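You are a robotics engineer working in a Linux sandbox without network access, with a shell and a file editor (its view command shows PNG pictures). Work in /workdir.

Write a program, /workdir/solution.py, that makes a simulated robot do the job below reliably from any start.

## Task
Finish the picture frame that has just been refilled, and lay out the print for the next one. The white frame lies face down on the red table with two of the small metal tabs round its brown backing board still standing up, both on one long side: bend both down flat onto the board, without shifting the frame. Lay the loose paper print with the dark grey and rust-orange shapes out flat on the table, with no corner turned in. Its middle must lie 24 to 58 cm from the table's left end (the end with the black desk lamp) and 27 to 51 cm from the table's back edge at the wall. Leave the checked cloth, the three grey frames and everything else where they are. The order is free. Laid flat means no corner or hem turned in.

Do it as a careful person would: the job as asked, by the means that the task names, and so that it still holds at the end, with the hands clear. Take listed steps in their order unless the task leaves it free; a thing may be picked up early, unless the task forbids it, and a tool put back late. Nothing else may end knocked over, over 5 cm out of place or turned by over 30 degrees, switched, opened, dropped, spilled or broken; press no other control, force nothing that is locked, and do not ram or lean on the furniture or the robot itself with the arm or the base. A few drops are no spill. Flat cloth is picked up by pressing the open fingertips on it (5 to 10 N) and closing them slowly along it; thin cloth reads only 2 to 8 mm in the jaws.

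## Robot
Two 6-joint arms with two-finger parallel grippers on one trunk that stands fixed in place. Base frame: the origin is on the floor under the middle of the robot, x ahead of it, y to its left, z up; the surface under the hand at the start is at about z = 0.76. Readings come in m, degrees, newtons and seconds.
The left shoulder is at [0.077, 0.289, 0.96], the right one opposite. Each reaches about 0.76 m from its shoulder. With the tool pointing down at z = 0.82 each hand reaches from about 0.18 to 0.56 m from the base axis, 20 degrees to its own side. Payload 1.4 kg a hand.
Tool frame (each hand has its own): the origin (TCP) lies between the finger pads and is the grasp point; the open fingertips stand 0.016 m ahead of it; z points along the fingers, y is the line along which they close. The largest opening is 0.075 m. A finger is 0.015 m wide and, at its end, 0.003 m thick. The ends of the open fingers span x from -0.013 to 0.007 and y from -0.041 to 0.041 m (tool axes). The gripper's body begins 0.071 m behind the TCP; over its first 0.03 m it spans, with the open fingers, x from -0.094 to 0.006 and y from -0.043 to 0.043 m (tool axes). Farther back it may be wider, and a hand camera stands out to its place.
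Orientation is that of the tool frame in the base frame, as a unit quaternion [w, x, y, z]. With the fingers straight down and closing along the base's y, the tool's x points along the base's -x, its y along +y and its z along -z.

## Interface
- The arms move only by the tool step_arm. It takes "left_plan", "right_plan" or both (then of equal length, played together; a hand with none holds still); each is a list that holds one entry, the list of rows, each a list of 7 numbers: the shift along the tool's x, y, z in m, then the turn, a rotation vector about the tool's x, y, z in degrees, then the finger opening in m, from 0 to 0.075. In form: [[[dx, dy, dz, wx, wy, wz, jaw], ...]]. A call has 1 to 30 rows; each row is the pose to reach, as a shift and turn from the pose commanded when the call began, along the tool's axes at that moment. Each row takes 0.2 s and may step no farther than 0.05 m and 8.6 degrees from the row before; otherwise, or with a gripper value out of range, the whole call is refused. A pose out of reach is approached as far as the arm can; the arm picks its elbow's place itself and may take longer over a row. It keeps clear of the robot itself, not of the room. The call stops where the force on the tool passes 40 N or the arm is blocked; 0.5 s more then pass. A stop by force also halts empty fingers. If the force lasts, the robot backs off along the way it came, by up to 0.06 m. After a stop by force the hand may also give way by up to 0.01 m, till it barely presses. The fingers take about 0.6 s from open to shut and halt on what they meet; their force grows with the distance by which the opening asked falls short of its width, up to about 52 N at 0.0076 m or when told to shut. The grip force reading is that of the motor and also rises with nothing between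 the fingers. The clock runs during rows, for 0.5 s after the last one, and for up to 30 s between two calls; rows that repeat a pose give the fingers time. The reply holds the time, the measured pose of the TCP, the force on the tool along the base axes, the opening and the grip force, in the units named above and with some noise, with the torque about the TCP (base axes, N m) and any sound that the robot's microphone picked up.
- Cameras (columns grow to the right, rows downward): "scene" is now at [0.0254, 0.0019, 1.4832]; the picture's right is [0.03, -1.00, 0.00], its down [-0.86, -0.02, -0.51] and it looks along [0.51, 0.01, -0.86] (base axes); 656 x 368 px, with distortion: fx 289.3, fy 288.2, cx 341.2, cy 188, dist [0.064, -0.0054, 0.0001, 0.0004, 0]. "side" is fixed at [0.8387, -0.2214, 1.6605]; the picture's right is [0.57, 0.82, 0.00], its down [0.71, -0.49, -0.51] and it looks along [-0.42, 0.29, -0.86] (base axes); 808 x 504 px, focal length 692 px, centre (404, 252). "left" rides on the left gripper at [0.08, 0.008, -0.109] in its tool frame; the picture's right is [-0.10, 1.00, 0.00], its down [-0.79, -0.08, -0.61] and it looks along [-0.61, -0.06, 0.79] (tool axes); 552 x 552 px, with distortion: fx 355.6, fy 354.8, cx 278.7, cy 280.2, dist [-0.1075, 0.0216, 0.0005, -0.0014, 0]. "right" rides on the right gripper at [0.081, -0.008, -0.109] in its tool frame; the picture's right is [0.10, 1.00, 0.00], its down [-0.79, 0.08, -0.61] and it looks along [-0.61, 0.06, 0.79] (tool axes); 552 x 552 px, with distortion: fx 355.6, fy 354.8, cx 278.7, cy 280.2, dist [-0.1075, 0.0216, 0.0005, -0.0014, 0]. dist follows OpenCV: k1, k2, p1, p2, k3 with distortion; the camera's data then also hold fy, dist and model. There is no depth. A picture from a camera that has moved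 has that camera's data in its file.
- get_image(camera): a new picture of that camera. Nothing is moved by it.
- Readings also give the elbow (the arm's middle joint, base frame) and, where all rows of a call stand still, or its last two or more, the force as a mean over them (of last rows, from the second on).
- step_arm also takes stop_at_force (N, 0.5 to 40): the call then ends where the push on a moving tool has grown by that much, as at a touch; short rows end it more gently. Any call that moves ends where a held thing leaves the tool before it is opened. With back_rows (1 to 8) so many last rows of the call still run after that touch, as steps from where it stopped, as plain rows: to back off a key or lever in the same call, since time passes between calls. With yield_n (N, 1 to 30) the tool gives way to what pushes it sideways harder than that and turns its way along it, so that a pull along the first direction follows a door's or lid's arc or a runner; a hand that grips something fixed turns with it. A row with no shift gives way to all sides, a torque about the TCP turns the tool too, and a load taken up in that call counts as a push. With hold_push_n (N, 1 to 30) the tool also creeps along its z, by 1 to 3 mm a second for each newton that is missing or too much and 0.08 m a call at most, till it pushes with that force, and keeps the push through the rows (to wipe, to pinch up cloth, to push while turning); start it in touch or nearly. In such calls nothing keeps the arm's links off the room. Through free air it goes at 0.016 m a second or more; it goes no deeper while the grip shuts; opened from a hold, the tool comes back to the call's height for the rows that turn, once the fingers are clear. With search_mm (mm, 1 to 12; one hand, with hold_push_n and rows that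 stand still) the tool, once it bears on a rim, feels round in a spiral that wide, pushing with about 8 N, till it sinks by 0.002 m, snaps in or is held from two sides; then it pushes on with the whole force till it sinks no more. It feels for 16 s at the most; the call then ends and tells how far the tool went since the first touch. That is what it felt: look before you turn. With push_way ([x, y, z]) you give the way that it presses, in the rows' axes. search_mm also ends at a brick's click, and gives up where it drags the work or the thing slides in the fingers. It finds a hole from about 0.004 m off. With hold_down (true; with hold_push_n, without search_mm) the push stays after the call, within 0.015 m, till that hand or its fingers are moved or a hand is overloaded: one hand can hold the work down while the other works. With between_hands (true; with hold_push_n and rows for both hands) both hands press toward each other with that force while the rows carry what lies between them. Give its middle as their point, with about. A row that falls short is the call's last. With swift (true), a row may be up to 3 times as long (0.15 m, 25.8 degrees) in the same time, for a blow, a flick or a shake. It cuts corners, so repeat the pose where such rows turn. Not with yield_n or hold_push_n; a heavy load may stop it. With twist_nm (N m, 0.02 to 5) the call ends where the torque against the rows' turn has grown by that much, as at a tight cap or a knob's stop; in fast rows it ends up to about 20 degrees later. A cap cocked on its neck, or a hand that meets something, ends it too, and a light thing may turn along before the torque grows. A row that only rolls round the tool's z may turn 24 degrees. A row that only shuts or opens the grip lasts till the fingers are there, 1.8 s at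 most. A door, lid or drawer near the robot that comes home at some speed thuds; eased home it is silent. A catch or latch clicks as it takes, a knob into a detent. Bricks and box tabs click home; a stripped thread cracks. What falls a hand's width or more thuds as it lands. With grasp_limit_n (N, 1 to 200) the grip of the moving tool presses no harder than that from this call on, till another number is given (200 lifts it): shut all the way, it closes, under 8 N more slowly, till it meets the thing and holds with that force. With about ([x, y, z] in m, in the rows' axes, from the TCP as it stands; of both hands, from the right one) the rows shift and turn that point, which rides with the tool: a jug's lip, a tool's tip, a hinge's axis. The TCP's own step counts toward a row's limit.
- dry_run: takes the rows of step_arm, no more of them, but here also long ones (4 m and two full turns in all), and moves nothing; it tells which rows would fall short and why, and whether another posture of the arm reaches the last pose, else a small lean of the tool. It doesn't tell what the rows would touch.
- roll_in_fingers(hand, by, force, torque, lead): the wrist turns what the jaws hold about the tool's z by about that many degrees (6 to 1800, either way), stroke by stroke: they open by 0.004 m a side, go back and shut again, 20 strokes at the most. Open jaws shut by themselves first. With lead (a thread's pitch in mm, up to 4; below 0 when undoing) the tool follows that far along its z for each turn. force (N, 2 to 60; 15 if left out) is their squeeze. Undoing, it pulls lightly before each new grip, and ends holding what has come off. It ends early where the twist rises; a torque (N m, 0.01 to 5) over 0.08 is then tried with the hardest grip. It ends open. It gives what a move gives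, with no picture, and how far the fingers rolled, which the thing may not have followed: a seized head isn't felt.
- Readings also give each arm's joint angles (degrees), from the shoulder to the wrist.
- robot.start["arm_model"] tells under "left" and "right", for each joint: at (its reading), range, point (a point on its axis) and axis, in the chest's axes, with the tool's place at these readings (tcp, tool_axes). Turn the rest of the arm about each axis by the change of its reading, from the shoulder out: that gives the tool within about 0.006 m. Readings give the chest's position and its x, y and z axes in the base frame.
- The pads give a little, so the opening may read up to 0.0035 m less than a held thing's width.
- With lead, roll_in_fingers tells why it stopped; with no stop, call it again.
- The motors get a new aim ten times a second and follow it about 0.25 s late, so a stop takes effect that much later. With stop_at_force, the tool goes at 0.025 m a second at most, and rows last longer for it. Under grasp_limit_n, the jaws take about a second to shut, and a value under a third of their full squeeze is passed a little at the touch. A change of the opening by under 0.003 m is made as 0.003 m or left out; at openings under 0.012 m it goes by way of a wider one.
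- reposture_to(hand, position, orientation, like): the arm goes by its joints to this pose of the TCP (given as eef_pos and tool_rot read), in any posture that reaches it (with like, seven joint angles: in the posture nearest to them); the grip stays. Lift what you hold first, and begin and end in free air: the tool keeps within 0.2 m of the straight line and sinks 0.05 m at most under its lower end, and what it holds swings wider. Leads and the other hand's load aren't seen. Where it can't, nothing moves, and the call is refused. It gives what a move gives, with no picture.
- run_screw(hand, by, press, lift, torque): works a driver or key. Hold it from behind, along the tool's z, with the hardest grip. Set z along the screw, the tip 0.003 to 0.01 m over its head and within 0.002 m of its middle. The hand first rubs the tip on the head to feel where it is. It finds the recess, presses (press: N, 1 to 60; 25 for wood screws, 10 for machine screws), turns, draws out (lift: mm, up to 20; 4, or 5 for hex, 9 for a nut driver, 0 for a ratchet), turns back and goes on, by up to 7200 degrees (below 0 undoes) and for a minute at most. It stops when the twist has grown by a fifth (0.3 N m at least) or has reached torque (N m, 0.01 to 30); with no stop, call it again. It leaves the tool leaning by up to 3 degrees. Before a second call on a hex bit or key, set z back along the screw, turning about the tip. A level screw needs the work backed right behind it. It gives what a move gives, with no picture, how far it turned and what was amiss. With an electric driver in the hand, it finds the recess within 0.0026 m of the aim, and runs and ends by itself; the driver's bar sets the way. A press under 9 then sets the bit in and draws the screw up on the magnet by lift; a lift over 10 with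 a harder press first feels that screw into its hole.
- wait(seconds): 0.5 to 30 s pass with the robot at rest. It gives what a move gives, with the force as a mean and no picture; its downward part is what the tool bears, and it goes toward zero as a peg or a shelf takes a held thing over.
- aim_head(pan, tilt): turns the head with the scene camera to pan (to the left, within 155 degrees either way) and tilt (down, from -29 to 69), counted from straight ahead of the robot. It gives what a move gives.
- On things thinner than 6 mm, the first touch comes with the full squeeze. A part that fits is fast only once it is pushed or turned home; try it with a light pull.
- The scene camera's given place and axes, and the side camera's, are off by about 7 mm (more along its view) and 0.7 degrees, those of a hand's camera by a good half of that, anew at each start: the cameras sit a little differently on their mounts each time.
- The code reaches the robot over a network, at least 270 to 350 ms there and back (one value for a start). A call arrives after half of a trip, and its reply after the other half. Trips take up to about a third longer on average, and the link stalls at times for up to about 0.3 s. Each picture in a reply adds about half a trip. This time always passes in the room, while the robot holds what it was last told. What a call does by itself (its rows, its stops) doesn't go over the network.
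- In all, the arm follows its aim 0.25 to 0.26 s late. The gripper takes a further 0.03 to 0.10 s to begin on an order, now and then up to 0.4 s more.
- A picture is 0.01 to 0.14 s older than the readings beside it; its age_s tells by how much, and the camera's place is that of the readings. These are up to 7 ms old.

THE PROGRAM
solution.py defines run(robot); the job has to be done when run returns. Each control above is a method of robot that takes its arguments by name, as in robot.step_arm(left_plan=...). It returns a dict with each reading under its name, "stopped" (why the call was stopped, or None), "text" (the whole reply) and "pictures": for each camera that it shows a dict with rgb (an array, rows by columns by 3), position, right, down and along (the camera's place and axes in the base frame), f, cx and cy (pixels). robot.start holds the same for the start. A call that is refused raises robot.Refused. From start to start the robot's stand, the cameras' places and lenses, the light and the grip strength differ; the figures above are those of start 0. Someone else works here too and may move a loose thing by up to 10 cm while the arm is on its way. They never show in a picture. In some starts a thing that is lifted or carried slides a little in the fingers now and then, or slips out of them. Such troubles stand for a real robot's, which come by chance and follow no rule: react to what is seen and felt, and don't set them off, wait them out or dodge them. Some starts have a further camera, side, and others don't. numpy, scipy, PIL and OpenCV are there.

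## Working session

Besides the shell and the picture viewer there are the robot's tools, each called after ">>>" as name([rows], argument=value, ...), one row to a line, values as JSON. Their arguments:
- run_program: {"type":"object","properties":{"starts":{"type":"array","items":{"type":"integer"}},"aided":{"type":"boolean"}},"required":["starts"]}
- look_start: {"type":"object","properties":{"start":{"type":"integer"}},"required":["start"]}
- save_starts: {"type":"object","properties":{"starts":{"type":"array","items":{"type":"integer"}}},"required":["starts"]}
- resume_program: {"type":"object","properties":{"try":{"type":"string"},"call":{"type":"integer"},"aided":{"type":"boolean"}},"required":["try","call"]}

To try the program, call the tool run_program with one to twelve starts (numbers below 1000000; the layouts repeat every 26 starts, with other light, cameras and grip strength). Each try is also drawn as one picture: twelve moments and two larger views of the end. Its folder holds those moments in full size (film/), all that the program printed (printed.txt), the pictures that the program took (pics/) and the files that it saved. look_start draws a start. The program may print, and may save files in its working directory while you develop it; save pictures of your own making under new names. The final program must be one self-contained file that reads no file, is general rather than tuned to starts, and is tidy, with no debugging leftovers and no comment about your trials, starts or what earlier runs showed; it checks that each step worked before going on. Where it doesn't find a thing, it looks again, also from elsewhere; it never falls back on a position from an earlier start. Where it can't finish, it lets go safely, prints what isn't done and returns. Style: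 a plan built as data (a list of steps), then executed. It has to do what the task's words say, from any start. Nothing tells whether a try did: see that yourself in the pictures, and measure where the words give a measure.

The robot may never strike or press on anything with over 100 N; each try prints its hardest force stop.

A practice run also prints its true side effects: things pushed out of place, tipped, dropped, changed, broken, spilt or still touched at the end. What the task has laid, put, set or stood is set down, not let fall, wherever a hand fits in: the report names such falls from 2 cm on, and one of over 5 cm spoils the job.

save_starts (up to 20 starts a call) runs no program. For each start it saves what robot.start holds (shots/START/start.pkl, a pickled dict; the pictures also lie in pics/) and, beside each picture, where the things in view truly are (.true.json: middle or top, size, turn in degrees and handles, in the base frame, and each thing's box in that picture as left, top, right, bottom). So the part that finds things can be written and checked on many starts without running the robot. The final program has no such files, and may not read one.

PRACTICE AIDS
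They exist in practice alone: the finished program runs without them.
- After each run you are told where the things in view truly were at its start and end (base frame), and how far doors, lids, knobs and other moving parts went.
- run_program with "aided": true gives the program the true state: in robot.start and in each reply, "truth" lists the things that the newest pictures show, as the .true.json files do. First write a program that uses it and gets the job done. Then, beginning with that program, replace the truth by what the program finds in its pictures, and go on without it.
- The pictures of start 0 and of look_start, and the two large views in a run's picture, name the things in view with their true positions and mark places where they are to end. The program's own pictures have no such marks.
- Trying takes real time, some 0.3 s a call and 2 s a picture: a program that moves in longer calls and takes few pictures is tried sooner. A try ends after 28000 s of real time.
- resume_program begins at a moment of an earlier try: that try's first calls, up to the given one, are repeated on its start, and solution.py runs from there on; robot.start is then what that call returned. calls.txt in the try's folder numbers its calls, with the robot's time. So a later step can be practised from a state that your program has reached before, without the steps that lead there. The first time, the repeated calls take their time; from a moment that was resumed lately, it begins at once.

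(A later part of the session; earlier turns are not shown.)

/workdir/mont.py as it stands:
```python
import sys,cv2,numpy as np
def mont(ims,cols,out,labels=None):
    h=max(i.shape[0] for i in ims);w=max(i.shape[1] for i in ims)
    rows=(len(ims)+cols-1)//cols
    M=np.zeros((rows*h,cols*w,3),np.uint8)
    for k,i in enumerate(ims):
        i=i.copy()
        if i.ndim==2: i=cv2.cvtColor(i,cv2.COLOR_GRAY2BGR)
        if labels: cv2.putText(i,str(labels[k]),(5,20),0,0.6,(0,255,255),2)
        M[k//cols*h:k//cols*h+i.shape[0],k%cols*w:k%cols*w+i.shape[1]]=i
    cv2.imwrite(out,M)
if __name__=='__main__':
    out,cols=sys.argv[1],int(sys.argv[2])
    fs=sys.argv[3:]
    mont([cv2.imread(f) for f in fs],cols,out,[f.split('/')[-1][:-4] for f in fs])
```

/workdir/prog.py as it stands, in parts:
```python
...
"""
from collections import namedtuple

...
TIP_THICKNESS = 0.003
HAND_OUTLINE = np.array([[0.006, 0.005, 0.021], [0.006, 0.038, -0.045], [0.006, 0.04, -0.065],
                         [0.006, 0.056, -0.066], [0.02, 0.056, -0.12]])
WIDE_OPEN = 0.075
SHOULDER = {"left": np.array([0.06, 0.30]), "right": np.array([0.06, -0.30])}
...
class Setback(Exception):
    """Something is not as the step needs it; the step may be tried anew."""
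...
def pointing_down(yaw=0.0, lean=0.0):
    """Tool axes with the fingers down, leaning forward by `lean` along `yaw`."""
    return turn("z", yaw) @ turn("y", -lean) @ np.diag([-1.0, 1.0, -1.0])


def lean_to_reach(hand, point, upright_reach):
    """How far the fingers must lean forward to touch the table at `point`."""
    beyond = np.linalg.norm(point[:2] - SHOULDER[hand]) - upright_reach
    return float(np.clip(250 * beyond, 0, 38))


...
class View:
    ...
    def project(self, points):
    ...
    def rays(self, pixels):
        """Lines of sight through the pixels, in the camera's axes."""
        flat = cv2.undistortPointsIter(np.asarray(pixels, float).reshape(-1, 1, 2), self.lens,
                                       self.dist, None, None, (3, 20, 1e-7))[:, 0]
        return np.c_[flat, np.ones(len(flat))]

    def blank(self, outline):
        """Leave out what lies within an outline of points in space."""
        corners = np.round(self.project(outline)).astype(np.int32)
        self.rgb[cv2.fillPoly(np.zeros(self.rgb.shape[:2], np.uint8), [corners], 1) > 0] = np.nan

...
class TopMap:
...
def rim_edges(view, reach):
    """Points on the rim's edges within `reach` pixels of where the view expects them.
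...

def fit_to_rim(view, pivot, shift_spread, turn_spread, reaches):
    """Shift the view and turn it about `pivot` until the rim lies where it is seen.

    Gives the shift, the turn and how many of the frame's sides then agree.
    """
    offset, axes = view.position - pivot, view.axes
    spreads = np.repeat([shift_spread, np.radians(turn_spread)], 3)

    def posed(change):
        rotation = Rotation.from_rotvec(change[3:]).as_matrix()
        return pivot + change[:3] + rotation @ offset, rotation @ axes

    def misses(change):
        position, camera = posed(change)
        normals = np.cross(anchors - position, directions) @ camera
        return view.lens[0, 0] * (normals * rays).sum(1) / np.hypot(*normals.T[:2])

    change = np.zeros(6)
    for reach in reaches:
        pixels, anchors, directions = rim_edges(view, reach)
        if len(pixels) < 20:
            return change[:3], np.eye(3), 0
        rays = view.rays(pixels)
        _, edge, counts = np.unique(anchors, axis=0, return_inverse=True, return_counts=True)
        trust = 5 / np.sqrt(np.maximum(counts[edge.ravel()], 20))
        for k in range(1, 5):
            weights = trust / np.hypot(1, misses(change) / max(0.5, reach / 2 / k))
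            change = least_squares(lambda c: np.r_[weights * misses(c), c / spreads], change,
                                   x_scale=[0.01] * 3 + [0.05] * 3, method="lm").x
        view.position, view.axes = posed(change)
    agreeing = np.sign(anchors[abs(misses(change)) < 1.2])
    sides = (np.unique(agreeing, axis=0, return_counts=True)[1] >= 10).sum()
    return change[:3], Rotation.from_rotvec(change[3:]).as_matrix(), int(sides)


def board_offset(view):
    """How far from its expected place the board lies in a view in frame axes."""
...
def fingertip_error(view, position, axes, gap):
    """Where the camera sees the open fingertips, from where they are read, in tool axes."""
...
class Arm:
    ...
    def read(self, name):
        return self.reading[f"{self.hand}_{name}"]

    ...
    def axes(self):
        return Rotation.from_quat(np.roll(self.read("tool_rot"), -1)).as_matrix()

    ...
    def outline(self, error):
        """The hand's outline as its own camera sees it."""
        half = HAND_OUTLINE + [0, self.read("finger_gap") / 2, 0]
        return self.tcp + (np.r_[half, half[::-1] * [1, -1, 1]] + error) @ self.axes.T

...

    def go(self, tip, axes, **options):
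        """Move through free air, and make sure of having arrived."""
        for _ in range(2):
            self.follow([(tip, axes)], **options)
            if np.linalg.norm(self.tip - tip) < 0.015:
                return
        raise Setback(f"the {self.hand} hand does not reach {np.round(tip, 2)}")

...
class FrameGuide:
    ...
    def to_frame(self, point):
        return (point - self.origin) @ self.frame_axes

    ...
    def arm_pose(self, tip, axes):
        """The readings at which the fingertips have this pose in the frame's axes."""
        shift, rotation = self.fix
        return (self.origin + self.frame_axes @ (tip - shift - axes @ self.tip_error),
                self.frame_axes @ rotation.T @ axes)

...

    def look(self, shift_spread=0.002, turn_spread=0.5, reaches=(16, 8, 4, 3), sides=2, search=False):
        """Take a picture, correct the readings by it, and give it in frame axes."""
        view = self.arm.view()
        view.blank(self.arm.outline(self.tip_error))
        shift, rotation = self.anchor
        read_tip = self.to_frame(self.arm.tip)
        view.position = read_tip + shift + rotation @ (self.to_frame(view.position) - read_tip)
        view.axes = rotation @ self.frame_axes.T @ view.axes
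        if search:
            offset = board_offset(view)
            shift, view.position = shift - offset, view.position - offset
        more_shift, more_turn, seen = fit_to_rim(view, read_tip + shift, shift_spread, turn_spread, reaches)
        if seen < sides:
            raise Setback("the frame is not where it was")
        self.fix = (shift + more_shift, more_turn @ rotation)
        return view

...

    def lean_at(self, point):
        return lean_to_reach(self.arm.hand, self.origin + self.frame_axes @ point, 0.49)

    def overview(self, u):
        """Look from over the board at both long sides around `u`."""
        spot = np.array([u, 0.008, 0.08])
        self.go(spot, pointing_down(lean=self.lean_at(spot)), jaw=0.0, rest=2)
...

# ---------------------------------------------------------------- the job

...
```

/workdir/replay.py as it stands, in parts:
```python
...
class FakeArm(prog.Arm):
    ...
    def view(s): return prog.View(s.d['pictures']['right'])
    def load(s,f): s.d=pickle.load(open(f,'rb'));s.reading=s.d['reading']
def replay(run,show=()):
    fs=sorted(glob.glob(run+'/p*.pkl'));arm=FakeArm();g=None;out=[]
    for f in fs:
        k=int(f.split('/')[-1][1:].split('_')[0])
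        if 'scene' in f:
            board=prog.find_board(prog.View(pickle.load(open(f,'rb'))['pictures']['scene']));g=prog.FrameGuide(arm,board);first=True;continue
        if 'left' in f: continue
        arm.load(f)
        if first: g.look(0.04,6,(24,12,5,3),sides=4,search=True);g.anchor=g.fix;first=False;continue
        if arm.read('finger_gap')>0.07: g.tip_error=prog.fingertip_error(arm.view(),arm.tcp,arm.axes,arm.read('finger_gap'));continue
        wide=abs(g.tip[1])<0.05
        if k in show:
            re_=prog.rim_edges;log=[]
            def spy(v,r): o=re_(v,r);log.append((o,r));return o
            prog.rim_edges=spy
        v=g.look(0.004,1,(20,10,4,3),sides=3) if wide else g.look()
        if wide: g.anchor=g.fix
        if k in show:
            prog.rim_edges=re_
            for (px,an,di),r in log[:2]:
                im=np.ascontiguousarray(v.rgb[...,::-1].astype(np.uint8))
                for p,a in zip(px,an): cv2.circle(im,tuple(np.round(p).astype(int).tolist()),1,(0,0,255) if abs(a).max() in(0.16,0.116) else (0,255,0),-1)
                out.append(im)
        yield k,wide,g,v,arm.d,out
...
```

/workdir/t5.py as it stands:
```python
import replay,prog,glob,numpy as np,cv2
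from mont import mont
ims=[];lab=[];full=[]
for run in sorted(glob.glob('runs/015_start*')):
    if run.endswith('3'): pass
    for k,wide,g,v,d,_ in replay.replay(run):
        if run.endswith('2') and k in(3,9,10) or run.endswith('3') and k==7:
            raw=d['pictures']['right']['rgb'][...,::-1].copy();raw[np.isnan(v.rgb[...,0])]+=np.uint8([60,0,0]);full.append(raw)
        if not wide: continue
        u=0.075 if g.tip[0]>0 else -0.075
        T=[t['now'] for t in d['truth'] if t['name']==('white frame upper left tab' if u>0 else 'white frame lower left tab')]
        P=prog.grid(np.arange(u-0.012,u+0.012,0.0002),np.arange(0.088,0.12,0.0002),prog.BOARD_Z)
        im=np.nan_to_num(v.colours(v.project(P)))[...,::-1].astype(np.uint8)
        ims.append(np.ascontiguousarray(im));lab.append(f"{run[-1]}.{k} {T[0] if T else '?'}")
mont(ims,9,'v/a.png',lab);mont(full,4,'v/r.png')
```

View /workdir/v/a.png

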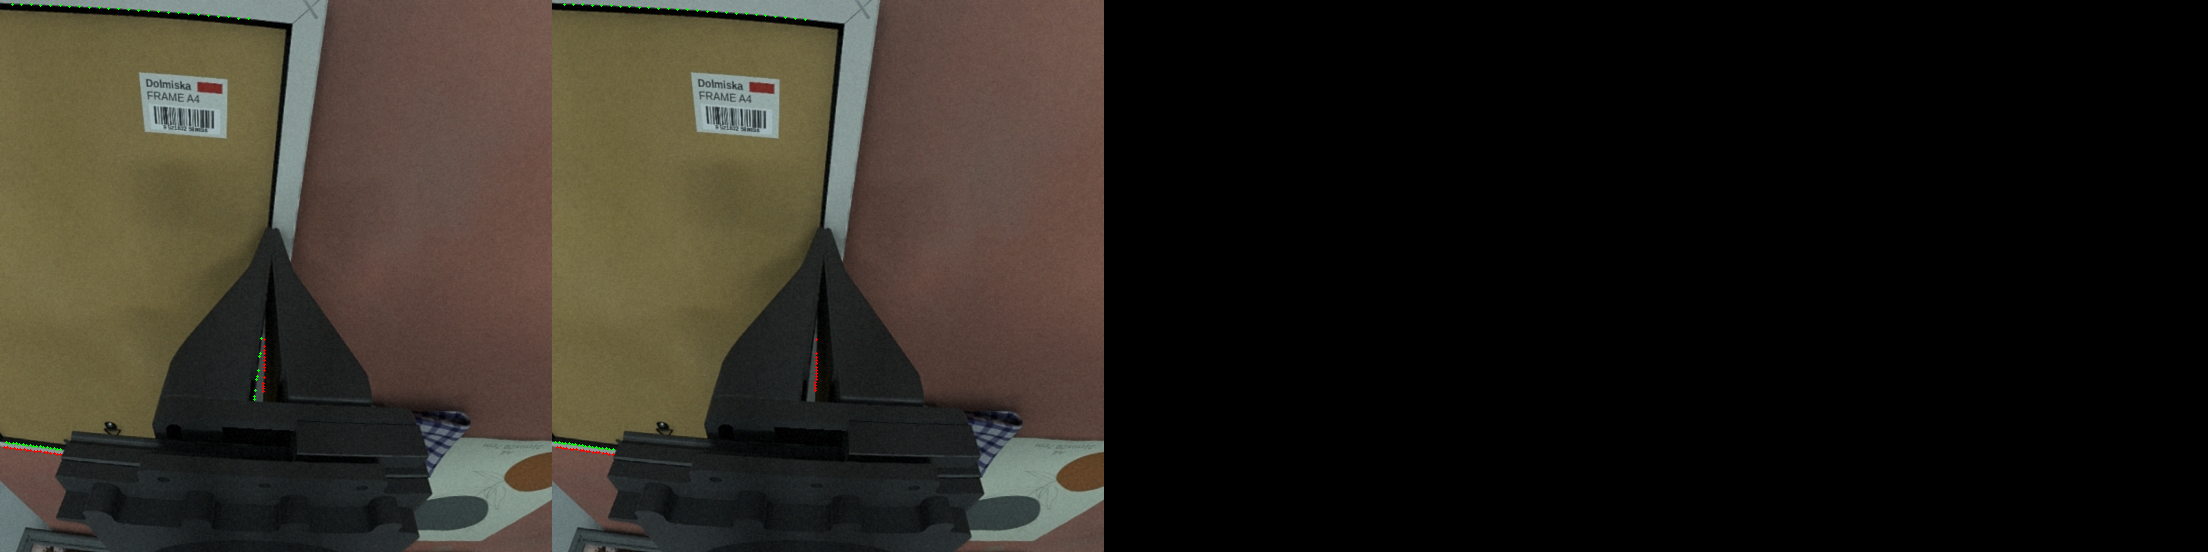

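View /workdir/v/r.png

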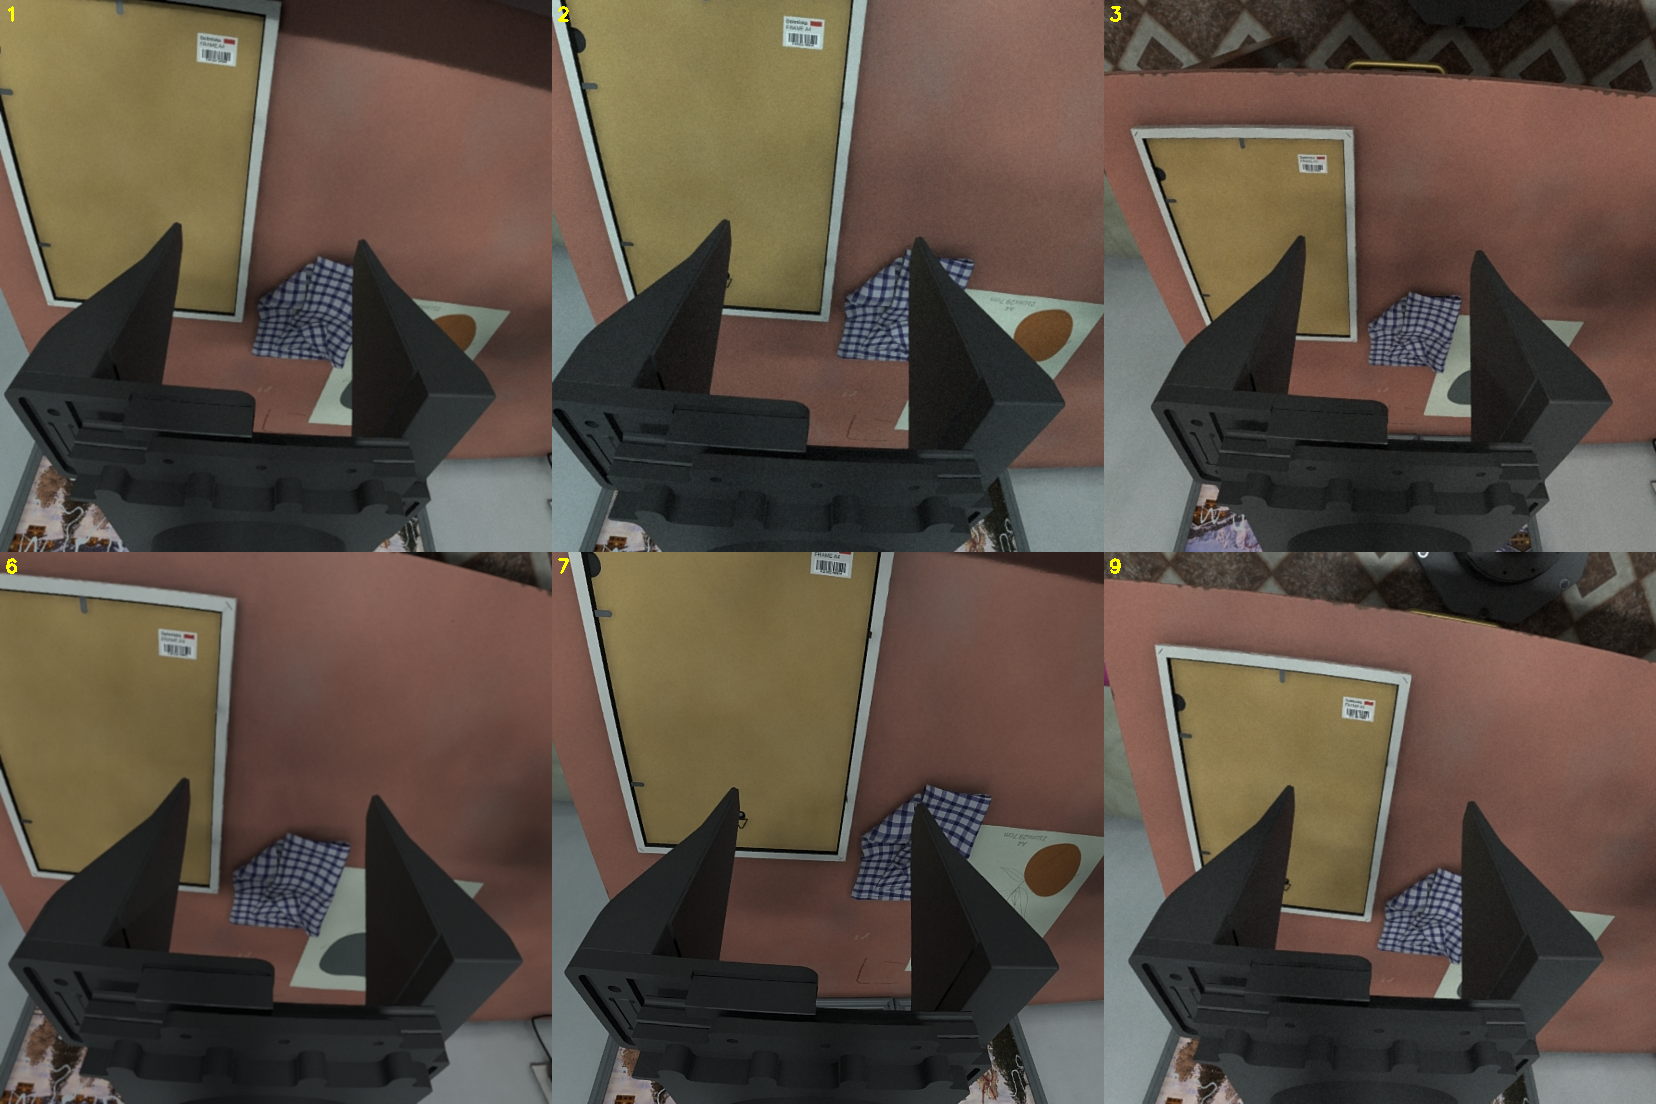

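```bash
cd /workdir && cat > t6.py <<'E'
import replay,prog,glob,numpy as np,cv2
from mont import mont
ims=[]
orig=prog.fit_to_rim
def spy(v,pivot,a,b,reaches):
    im=np.ascontiguousarray(np.nan_to_num(v.rgb,nan=200)[...,::-1].astype(np.uint8))
    for h in(prog.RIM_INNER,prog.RIM_OUTER):
        c=np.array([[1,1],[1,-1],[-1,-1],[-1,1],[1,1]])*h
        for p,q in zip(c,c[1:]):
            for x in v.project(np.c_[np.linspace(p,q,60),np.zeros(60)]): cv2.circle(im,tuple(np.round(x).astype(int).tolist()),1,(255,0,255),-1)
    for p in prog.rim_edges(v,reaches[0])[0]: cv2.circle(im,tuple(np.round(p).astype(int).tolist()),1,(0,255,0),-1)
    r=orig(v,pivot,a,b,reaches);ims.append((im,r[2]));return r
prog.fit_to_rim=spy
keep=[]
for run in sorted(glob.glob('runs/015_start*')):
    ims.clear()
    try:
        for k,wide,g,v,d,_ in replay.replay(run):
            if run.endswith('2') and k==10: keep.append(ims[-1][0])
    except prog.Setback as e: print(run,'fail after',k);keep.append(ims[-1][0])
    print(run,[s for _,s in ims])
mont(keep[:3],3,'v/a.png')
E
python3 t6.py
```

```text
runs/015_start0 fail after 3
runs/015_start0 [4, 4, 2]
runs/015_start2 fail after 3
runs/015_start2 [3]
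runs/015_start3 fail after 3
runs/015_start3 [4, 3, 2]
runs/015_start4 fail after 3
runs/015_start4 [4, 4, 2]
runs/015_start5 fail after 3
runs/015_start5 [3]
```

View /workdir/v/a.png

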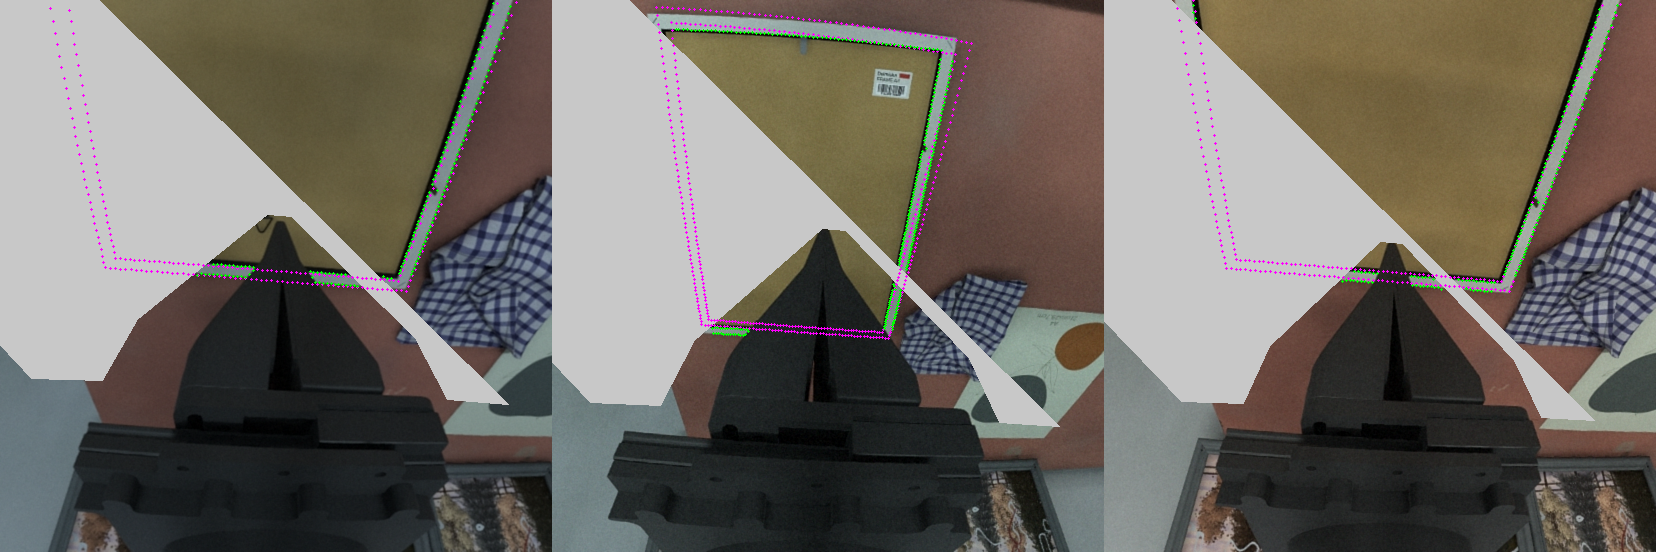

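```bash
cd /workdir && python3 - <<'E'
import replay,prog,numpy as np
a=replay.FakeArm();a.load('runs/015_start0/p03_right.pkl');v=a.view()
a2=replay.FakeArm();a2.load('runs/015_start0/p02_right.pkl');te=prog.fingertip_error(a2.view(),a2.tcp,a2.axes,a2.read('finger_gap'))
r=v.rays([(277,222),(284,222),(262,262),(299,262),(187,355),(378,355),(174,415),(385,392),(435,398),(88,423),(75,470),(450,480),(100,550),(420,550)])@v.axes.T@a.axes
o=(v.position-a.tcp)@a.axes-te
print((o+r*((0.006-o[0])/r[:,0])[:,None])[:,1:].round(4).tolist())
E
```

```text
[[-0.0008, 0.0147], [0.0021, 0.0153], [-0.0057, -0.0142], [0.0069, -0.0124], [-0.0225, -0.0559], [0.0258, -0.052], [-0.0221, -0.0721], [0.025, -0.0634], [0.0372, -0.0647], [-0.0389, -0.0755], [-0.0376, -0.0851], [0.034, -0.084], [-0.0287, -0.0973], [0.0242, -0.096]]
```

```bash
cd /workdir && python3 - <<'E'
s=open('prog.py').read()
s=s.replace('''HAND_OUTLINE = np.array([[0.006, 0.005, 0.021], [0.006, 0.038, -0.045], [0.006, 0.04, -0.065],
                         [0.006, 0.056, -0.066], [0.02, 0.056, -0.12]])
''','''HAND_OUTLINE = np.array([[0.006, 0.005, 0.020], [0.006, 0.009, -0.012], [0.006, 0.027, -0.054],
                         [0.006, 0.027, -0.064], [0.006, 0.041, -0.066], [0.006, 0.036, -0.103]])
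''')
open('prog.py','w').write(s)
E
python3 t6.py
```

```text
runs/015_start0 [4, 3, 3, 3, 4, 3, 3, 3, 3, 4, 4, 3, 3, 3, 2, 2, 2, 2, 2, 3, 2, 2, 2, 2, 2, 3]
runs/015_start2 [4, 3, 3, 3, 3, 2, 2, 2, 2, 3, 4, 4, 2, 2, 3, 3, 2, 2, 2, 2, 2, 2, 3, 2, 2, 2, 2, 2, 3]
runs/015_start3 fail after 21
runs/015_start3 [4, 3, 3, 3, 4, 4, 4, 4, 4, 4, 4, 3, 4, 3, 2, 2, 2, 2, 2, 2, 3]
runs/015_start4 [4, 4, 3, 4, 4, 3, 3, 3, 4, 4, 3, 4, 3, 4, 3, 2, 2, 2, 2, 2, 3, 2, 2, 2, 2, 3]
runs/015_start5 [4, 3, 3, 3, 4, 3, 3, 3, 3, 4, 4, 3, 4, 3, 2, 2, 2, 2, 2, 3, 2, 2, 2, 2, 3]
```

View /workdir/v/a.png

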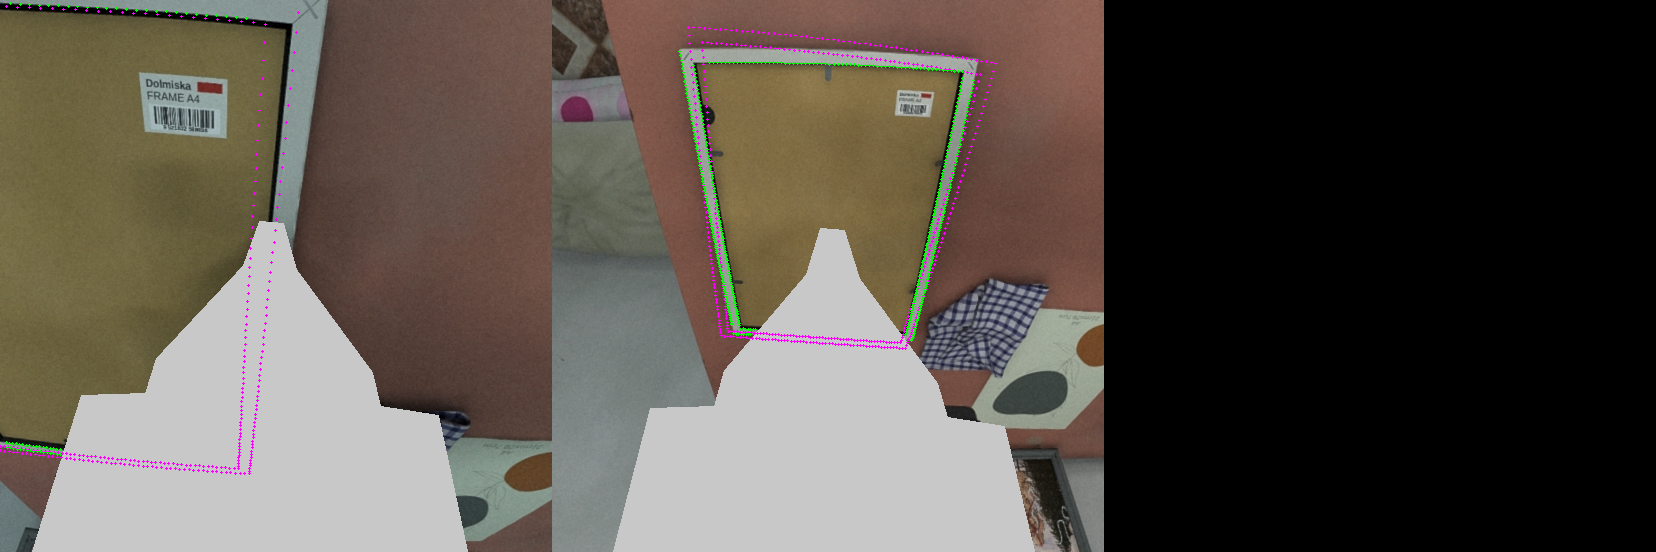

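```bash
cd /workdir && python3 - <<'E'
s=open('prog.py').read()
s=s.replace('''    Gives the shift, the turn and how many of the frame's sides then agree.''','''    Gives the shift, the turn and the sides of the frame that then agree, as (u, v) signs.''')
s=s.replace('return change[:3], np.eye(3), 0','return change[:3], np.eye(3), set()')
s=s.replace('''    agreeing = np.sign(anchors[abs(misses(change)) < 1.2])
    sides = (np.unique(agreeing, axis=0, return_counts=True)[1] >= 10).sum()
    return change[:3], Rotation.from_rotvec(change[3:]).as_matrix(), int(sides)
''','''    agreeing = Counter(tuple(np.sign(anchor[:2])) for anchor in anchors[abs(misses(change)) < 1.2])
    sides = {side for side, count in agreeing.items() if count >= 10}
    return change[:3], Rotation.from_rotvec(change[3:]).as_matrix(), sides
''')
s=s.replace('from collections import namedtuple','from collections import Counter, namedtuple')
a=s.index('    def look(self, shift_spread');b=s.index('# ---------------------------------------------------------------- the job')
s=s[:a]+'''    def look(self, long_sides, spreads=(0.002, 0.5), search=False):
        """Take a picture, correct the readings by it, and give it in frame axes."""
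        view = self.arm.view()
        view.blank(self.arm.outline(self.tip_error))
        shift, rotation = self.anchor
        read_tip = self.to_frame(self.arm.tip)
        view.position = read_tip + shift + rotation @ (self.to_frame(view.position) - read_tip)
        view.axes = rotation @ self.frame_axes.T @ view.axes
        if search:
            offset = board_offset(view)
            shift, view.position = shift - offset, view.position - offset
        more_shift, more_turn, seen = fit_to_rim(view, read_tip + shift, *spreads)
        if not (seen >= {(0, side) for side in long_sides} and seen & {(-1, 0), (1, 0)}):
            raise Setback("the frame is not where it was")
        self.fix = (shift + more_shift, more_turn @ rotation)
        return view

    def lock_on(self):
        """Find the rim from high above, then the hand's own fingertips over the board."""
        self.go((-0.065, 0.008, 0.18), jaw=0.0)
        self.look((-1, 1), (0.04, 6), search=True)
        self.anchor = self.fix
        self.go((-0.06, 0.008, 0.08), jaw=WIDE_OPEN, rest=3)
        self.tip_error = fingertip_error(self.arm.view(), self.arm.tcp, self.arm.axes,
                                         self.arm.read("finger_gap"))

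    def overview(self, u):
        """Look from over the board at both long sides around `u`."""
        self.go((u, 0.008, 0.08), jaw=0.0, rest=2)
        view = self.look((-1, 1), (0.005, 1))
        self.anchor = self.fix
        return view


'''+s[b:]
s=s.replace('''    def go(self, tip, axes, **options):
        self.arm.go(*self.arm_pose(np.array(tip, float), axes), **options)
''','''    def lean_at(self, point):
        return lean_to_reach(self.arm.hand, self.origin + self.frame_axes @ point, 0.49)

    def go(self, tip, **options):
        self.arm.go(*self.arm_pose(np.array(tip), pointing_down(lean=self.lean_at(tip))), **options)
''')
s=s.replace('def fit_to_rim(view, pivot, shift_spread, turn_spread, reaches):','def fit_to_rim(view, pivot, shift_spread, turn_spread):').replace('    for reach in reaches:','    for reach in (34, 14, 5, 3):')
open('prog.py','w').write(s)
r=open('replay.py').read()
r=r.replace("g.look(0.04,6,(24,12,5,3),sides=4,search=True)","g.look((-1,1),(0.04,6),search=True)").replace("g.look(0.004,1,(20,10,4,3),sides=3) if wide else g.look()","g.look((-1,1),(0.005,1)) if wide else g.look((1,))")
open('replay.py','w').write(r)
t=open('t5.py').read().replace("        if not wide: continue","        if run.endswith('2') and k in(9,10): print(k,g.tip*1000)\n        if not wide: continue").replace("mont(full,4,'v/r.png')","")
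open('t5.py','w').write(t)
E
python3 t5.py
```

```text
9 [-73.8968 106.8258   1.0637]
10 [-74.0779 106.1988   0.8976]
```

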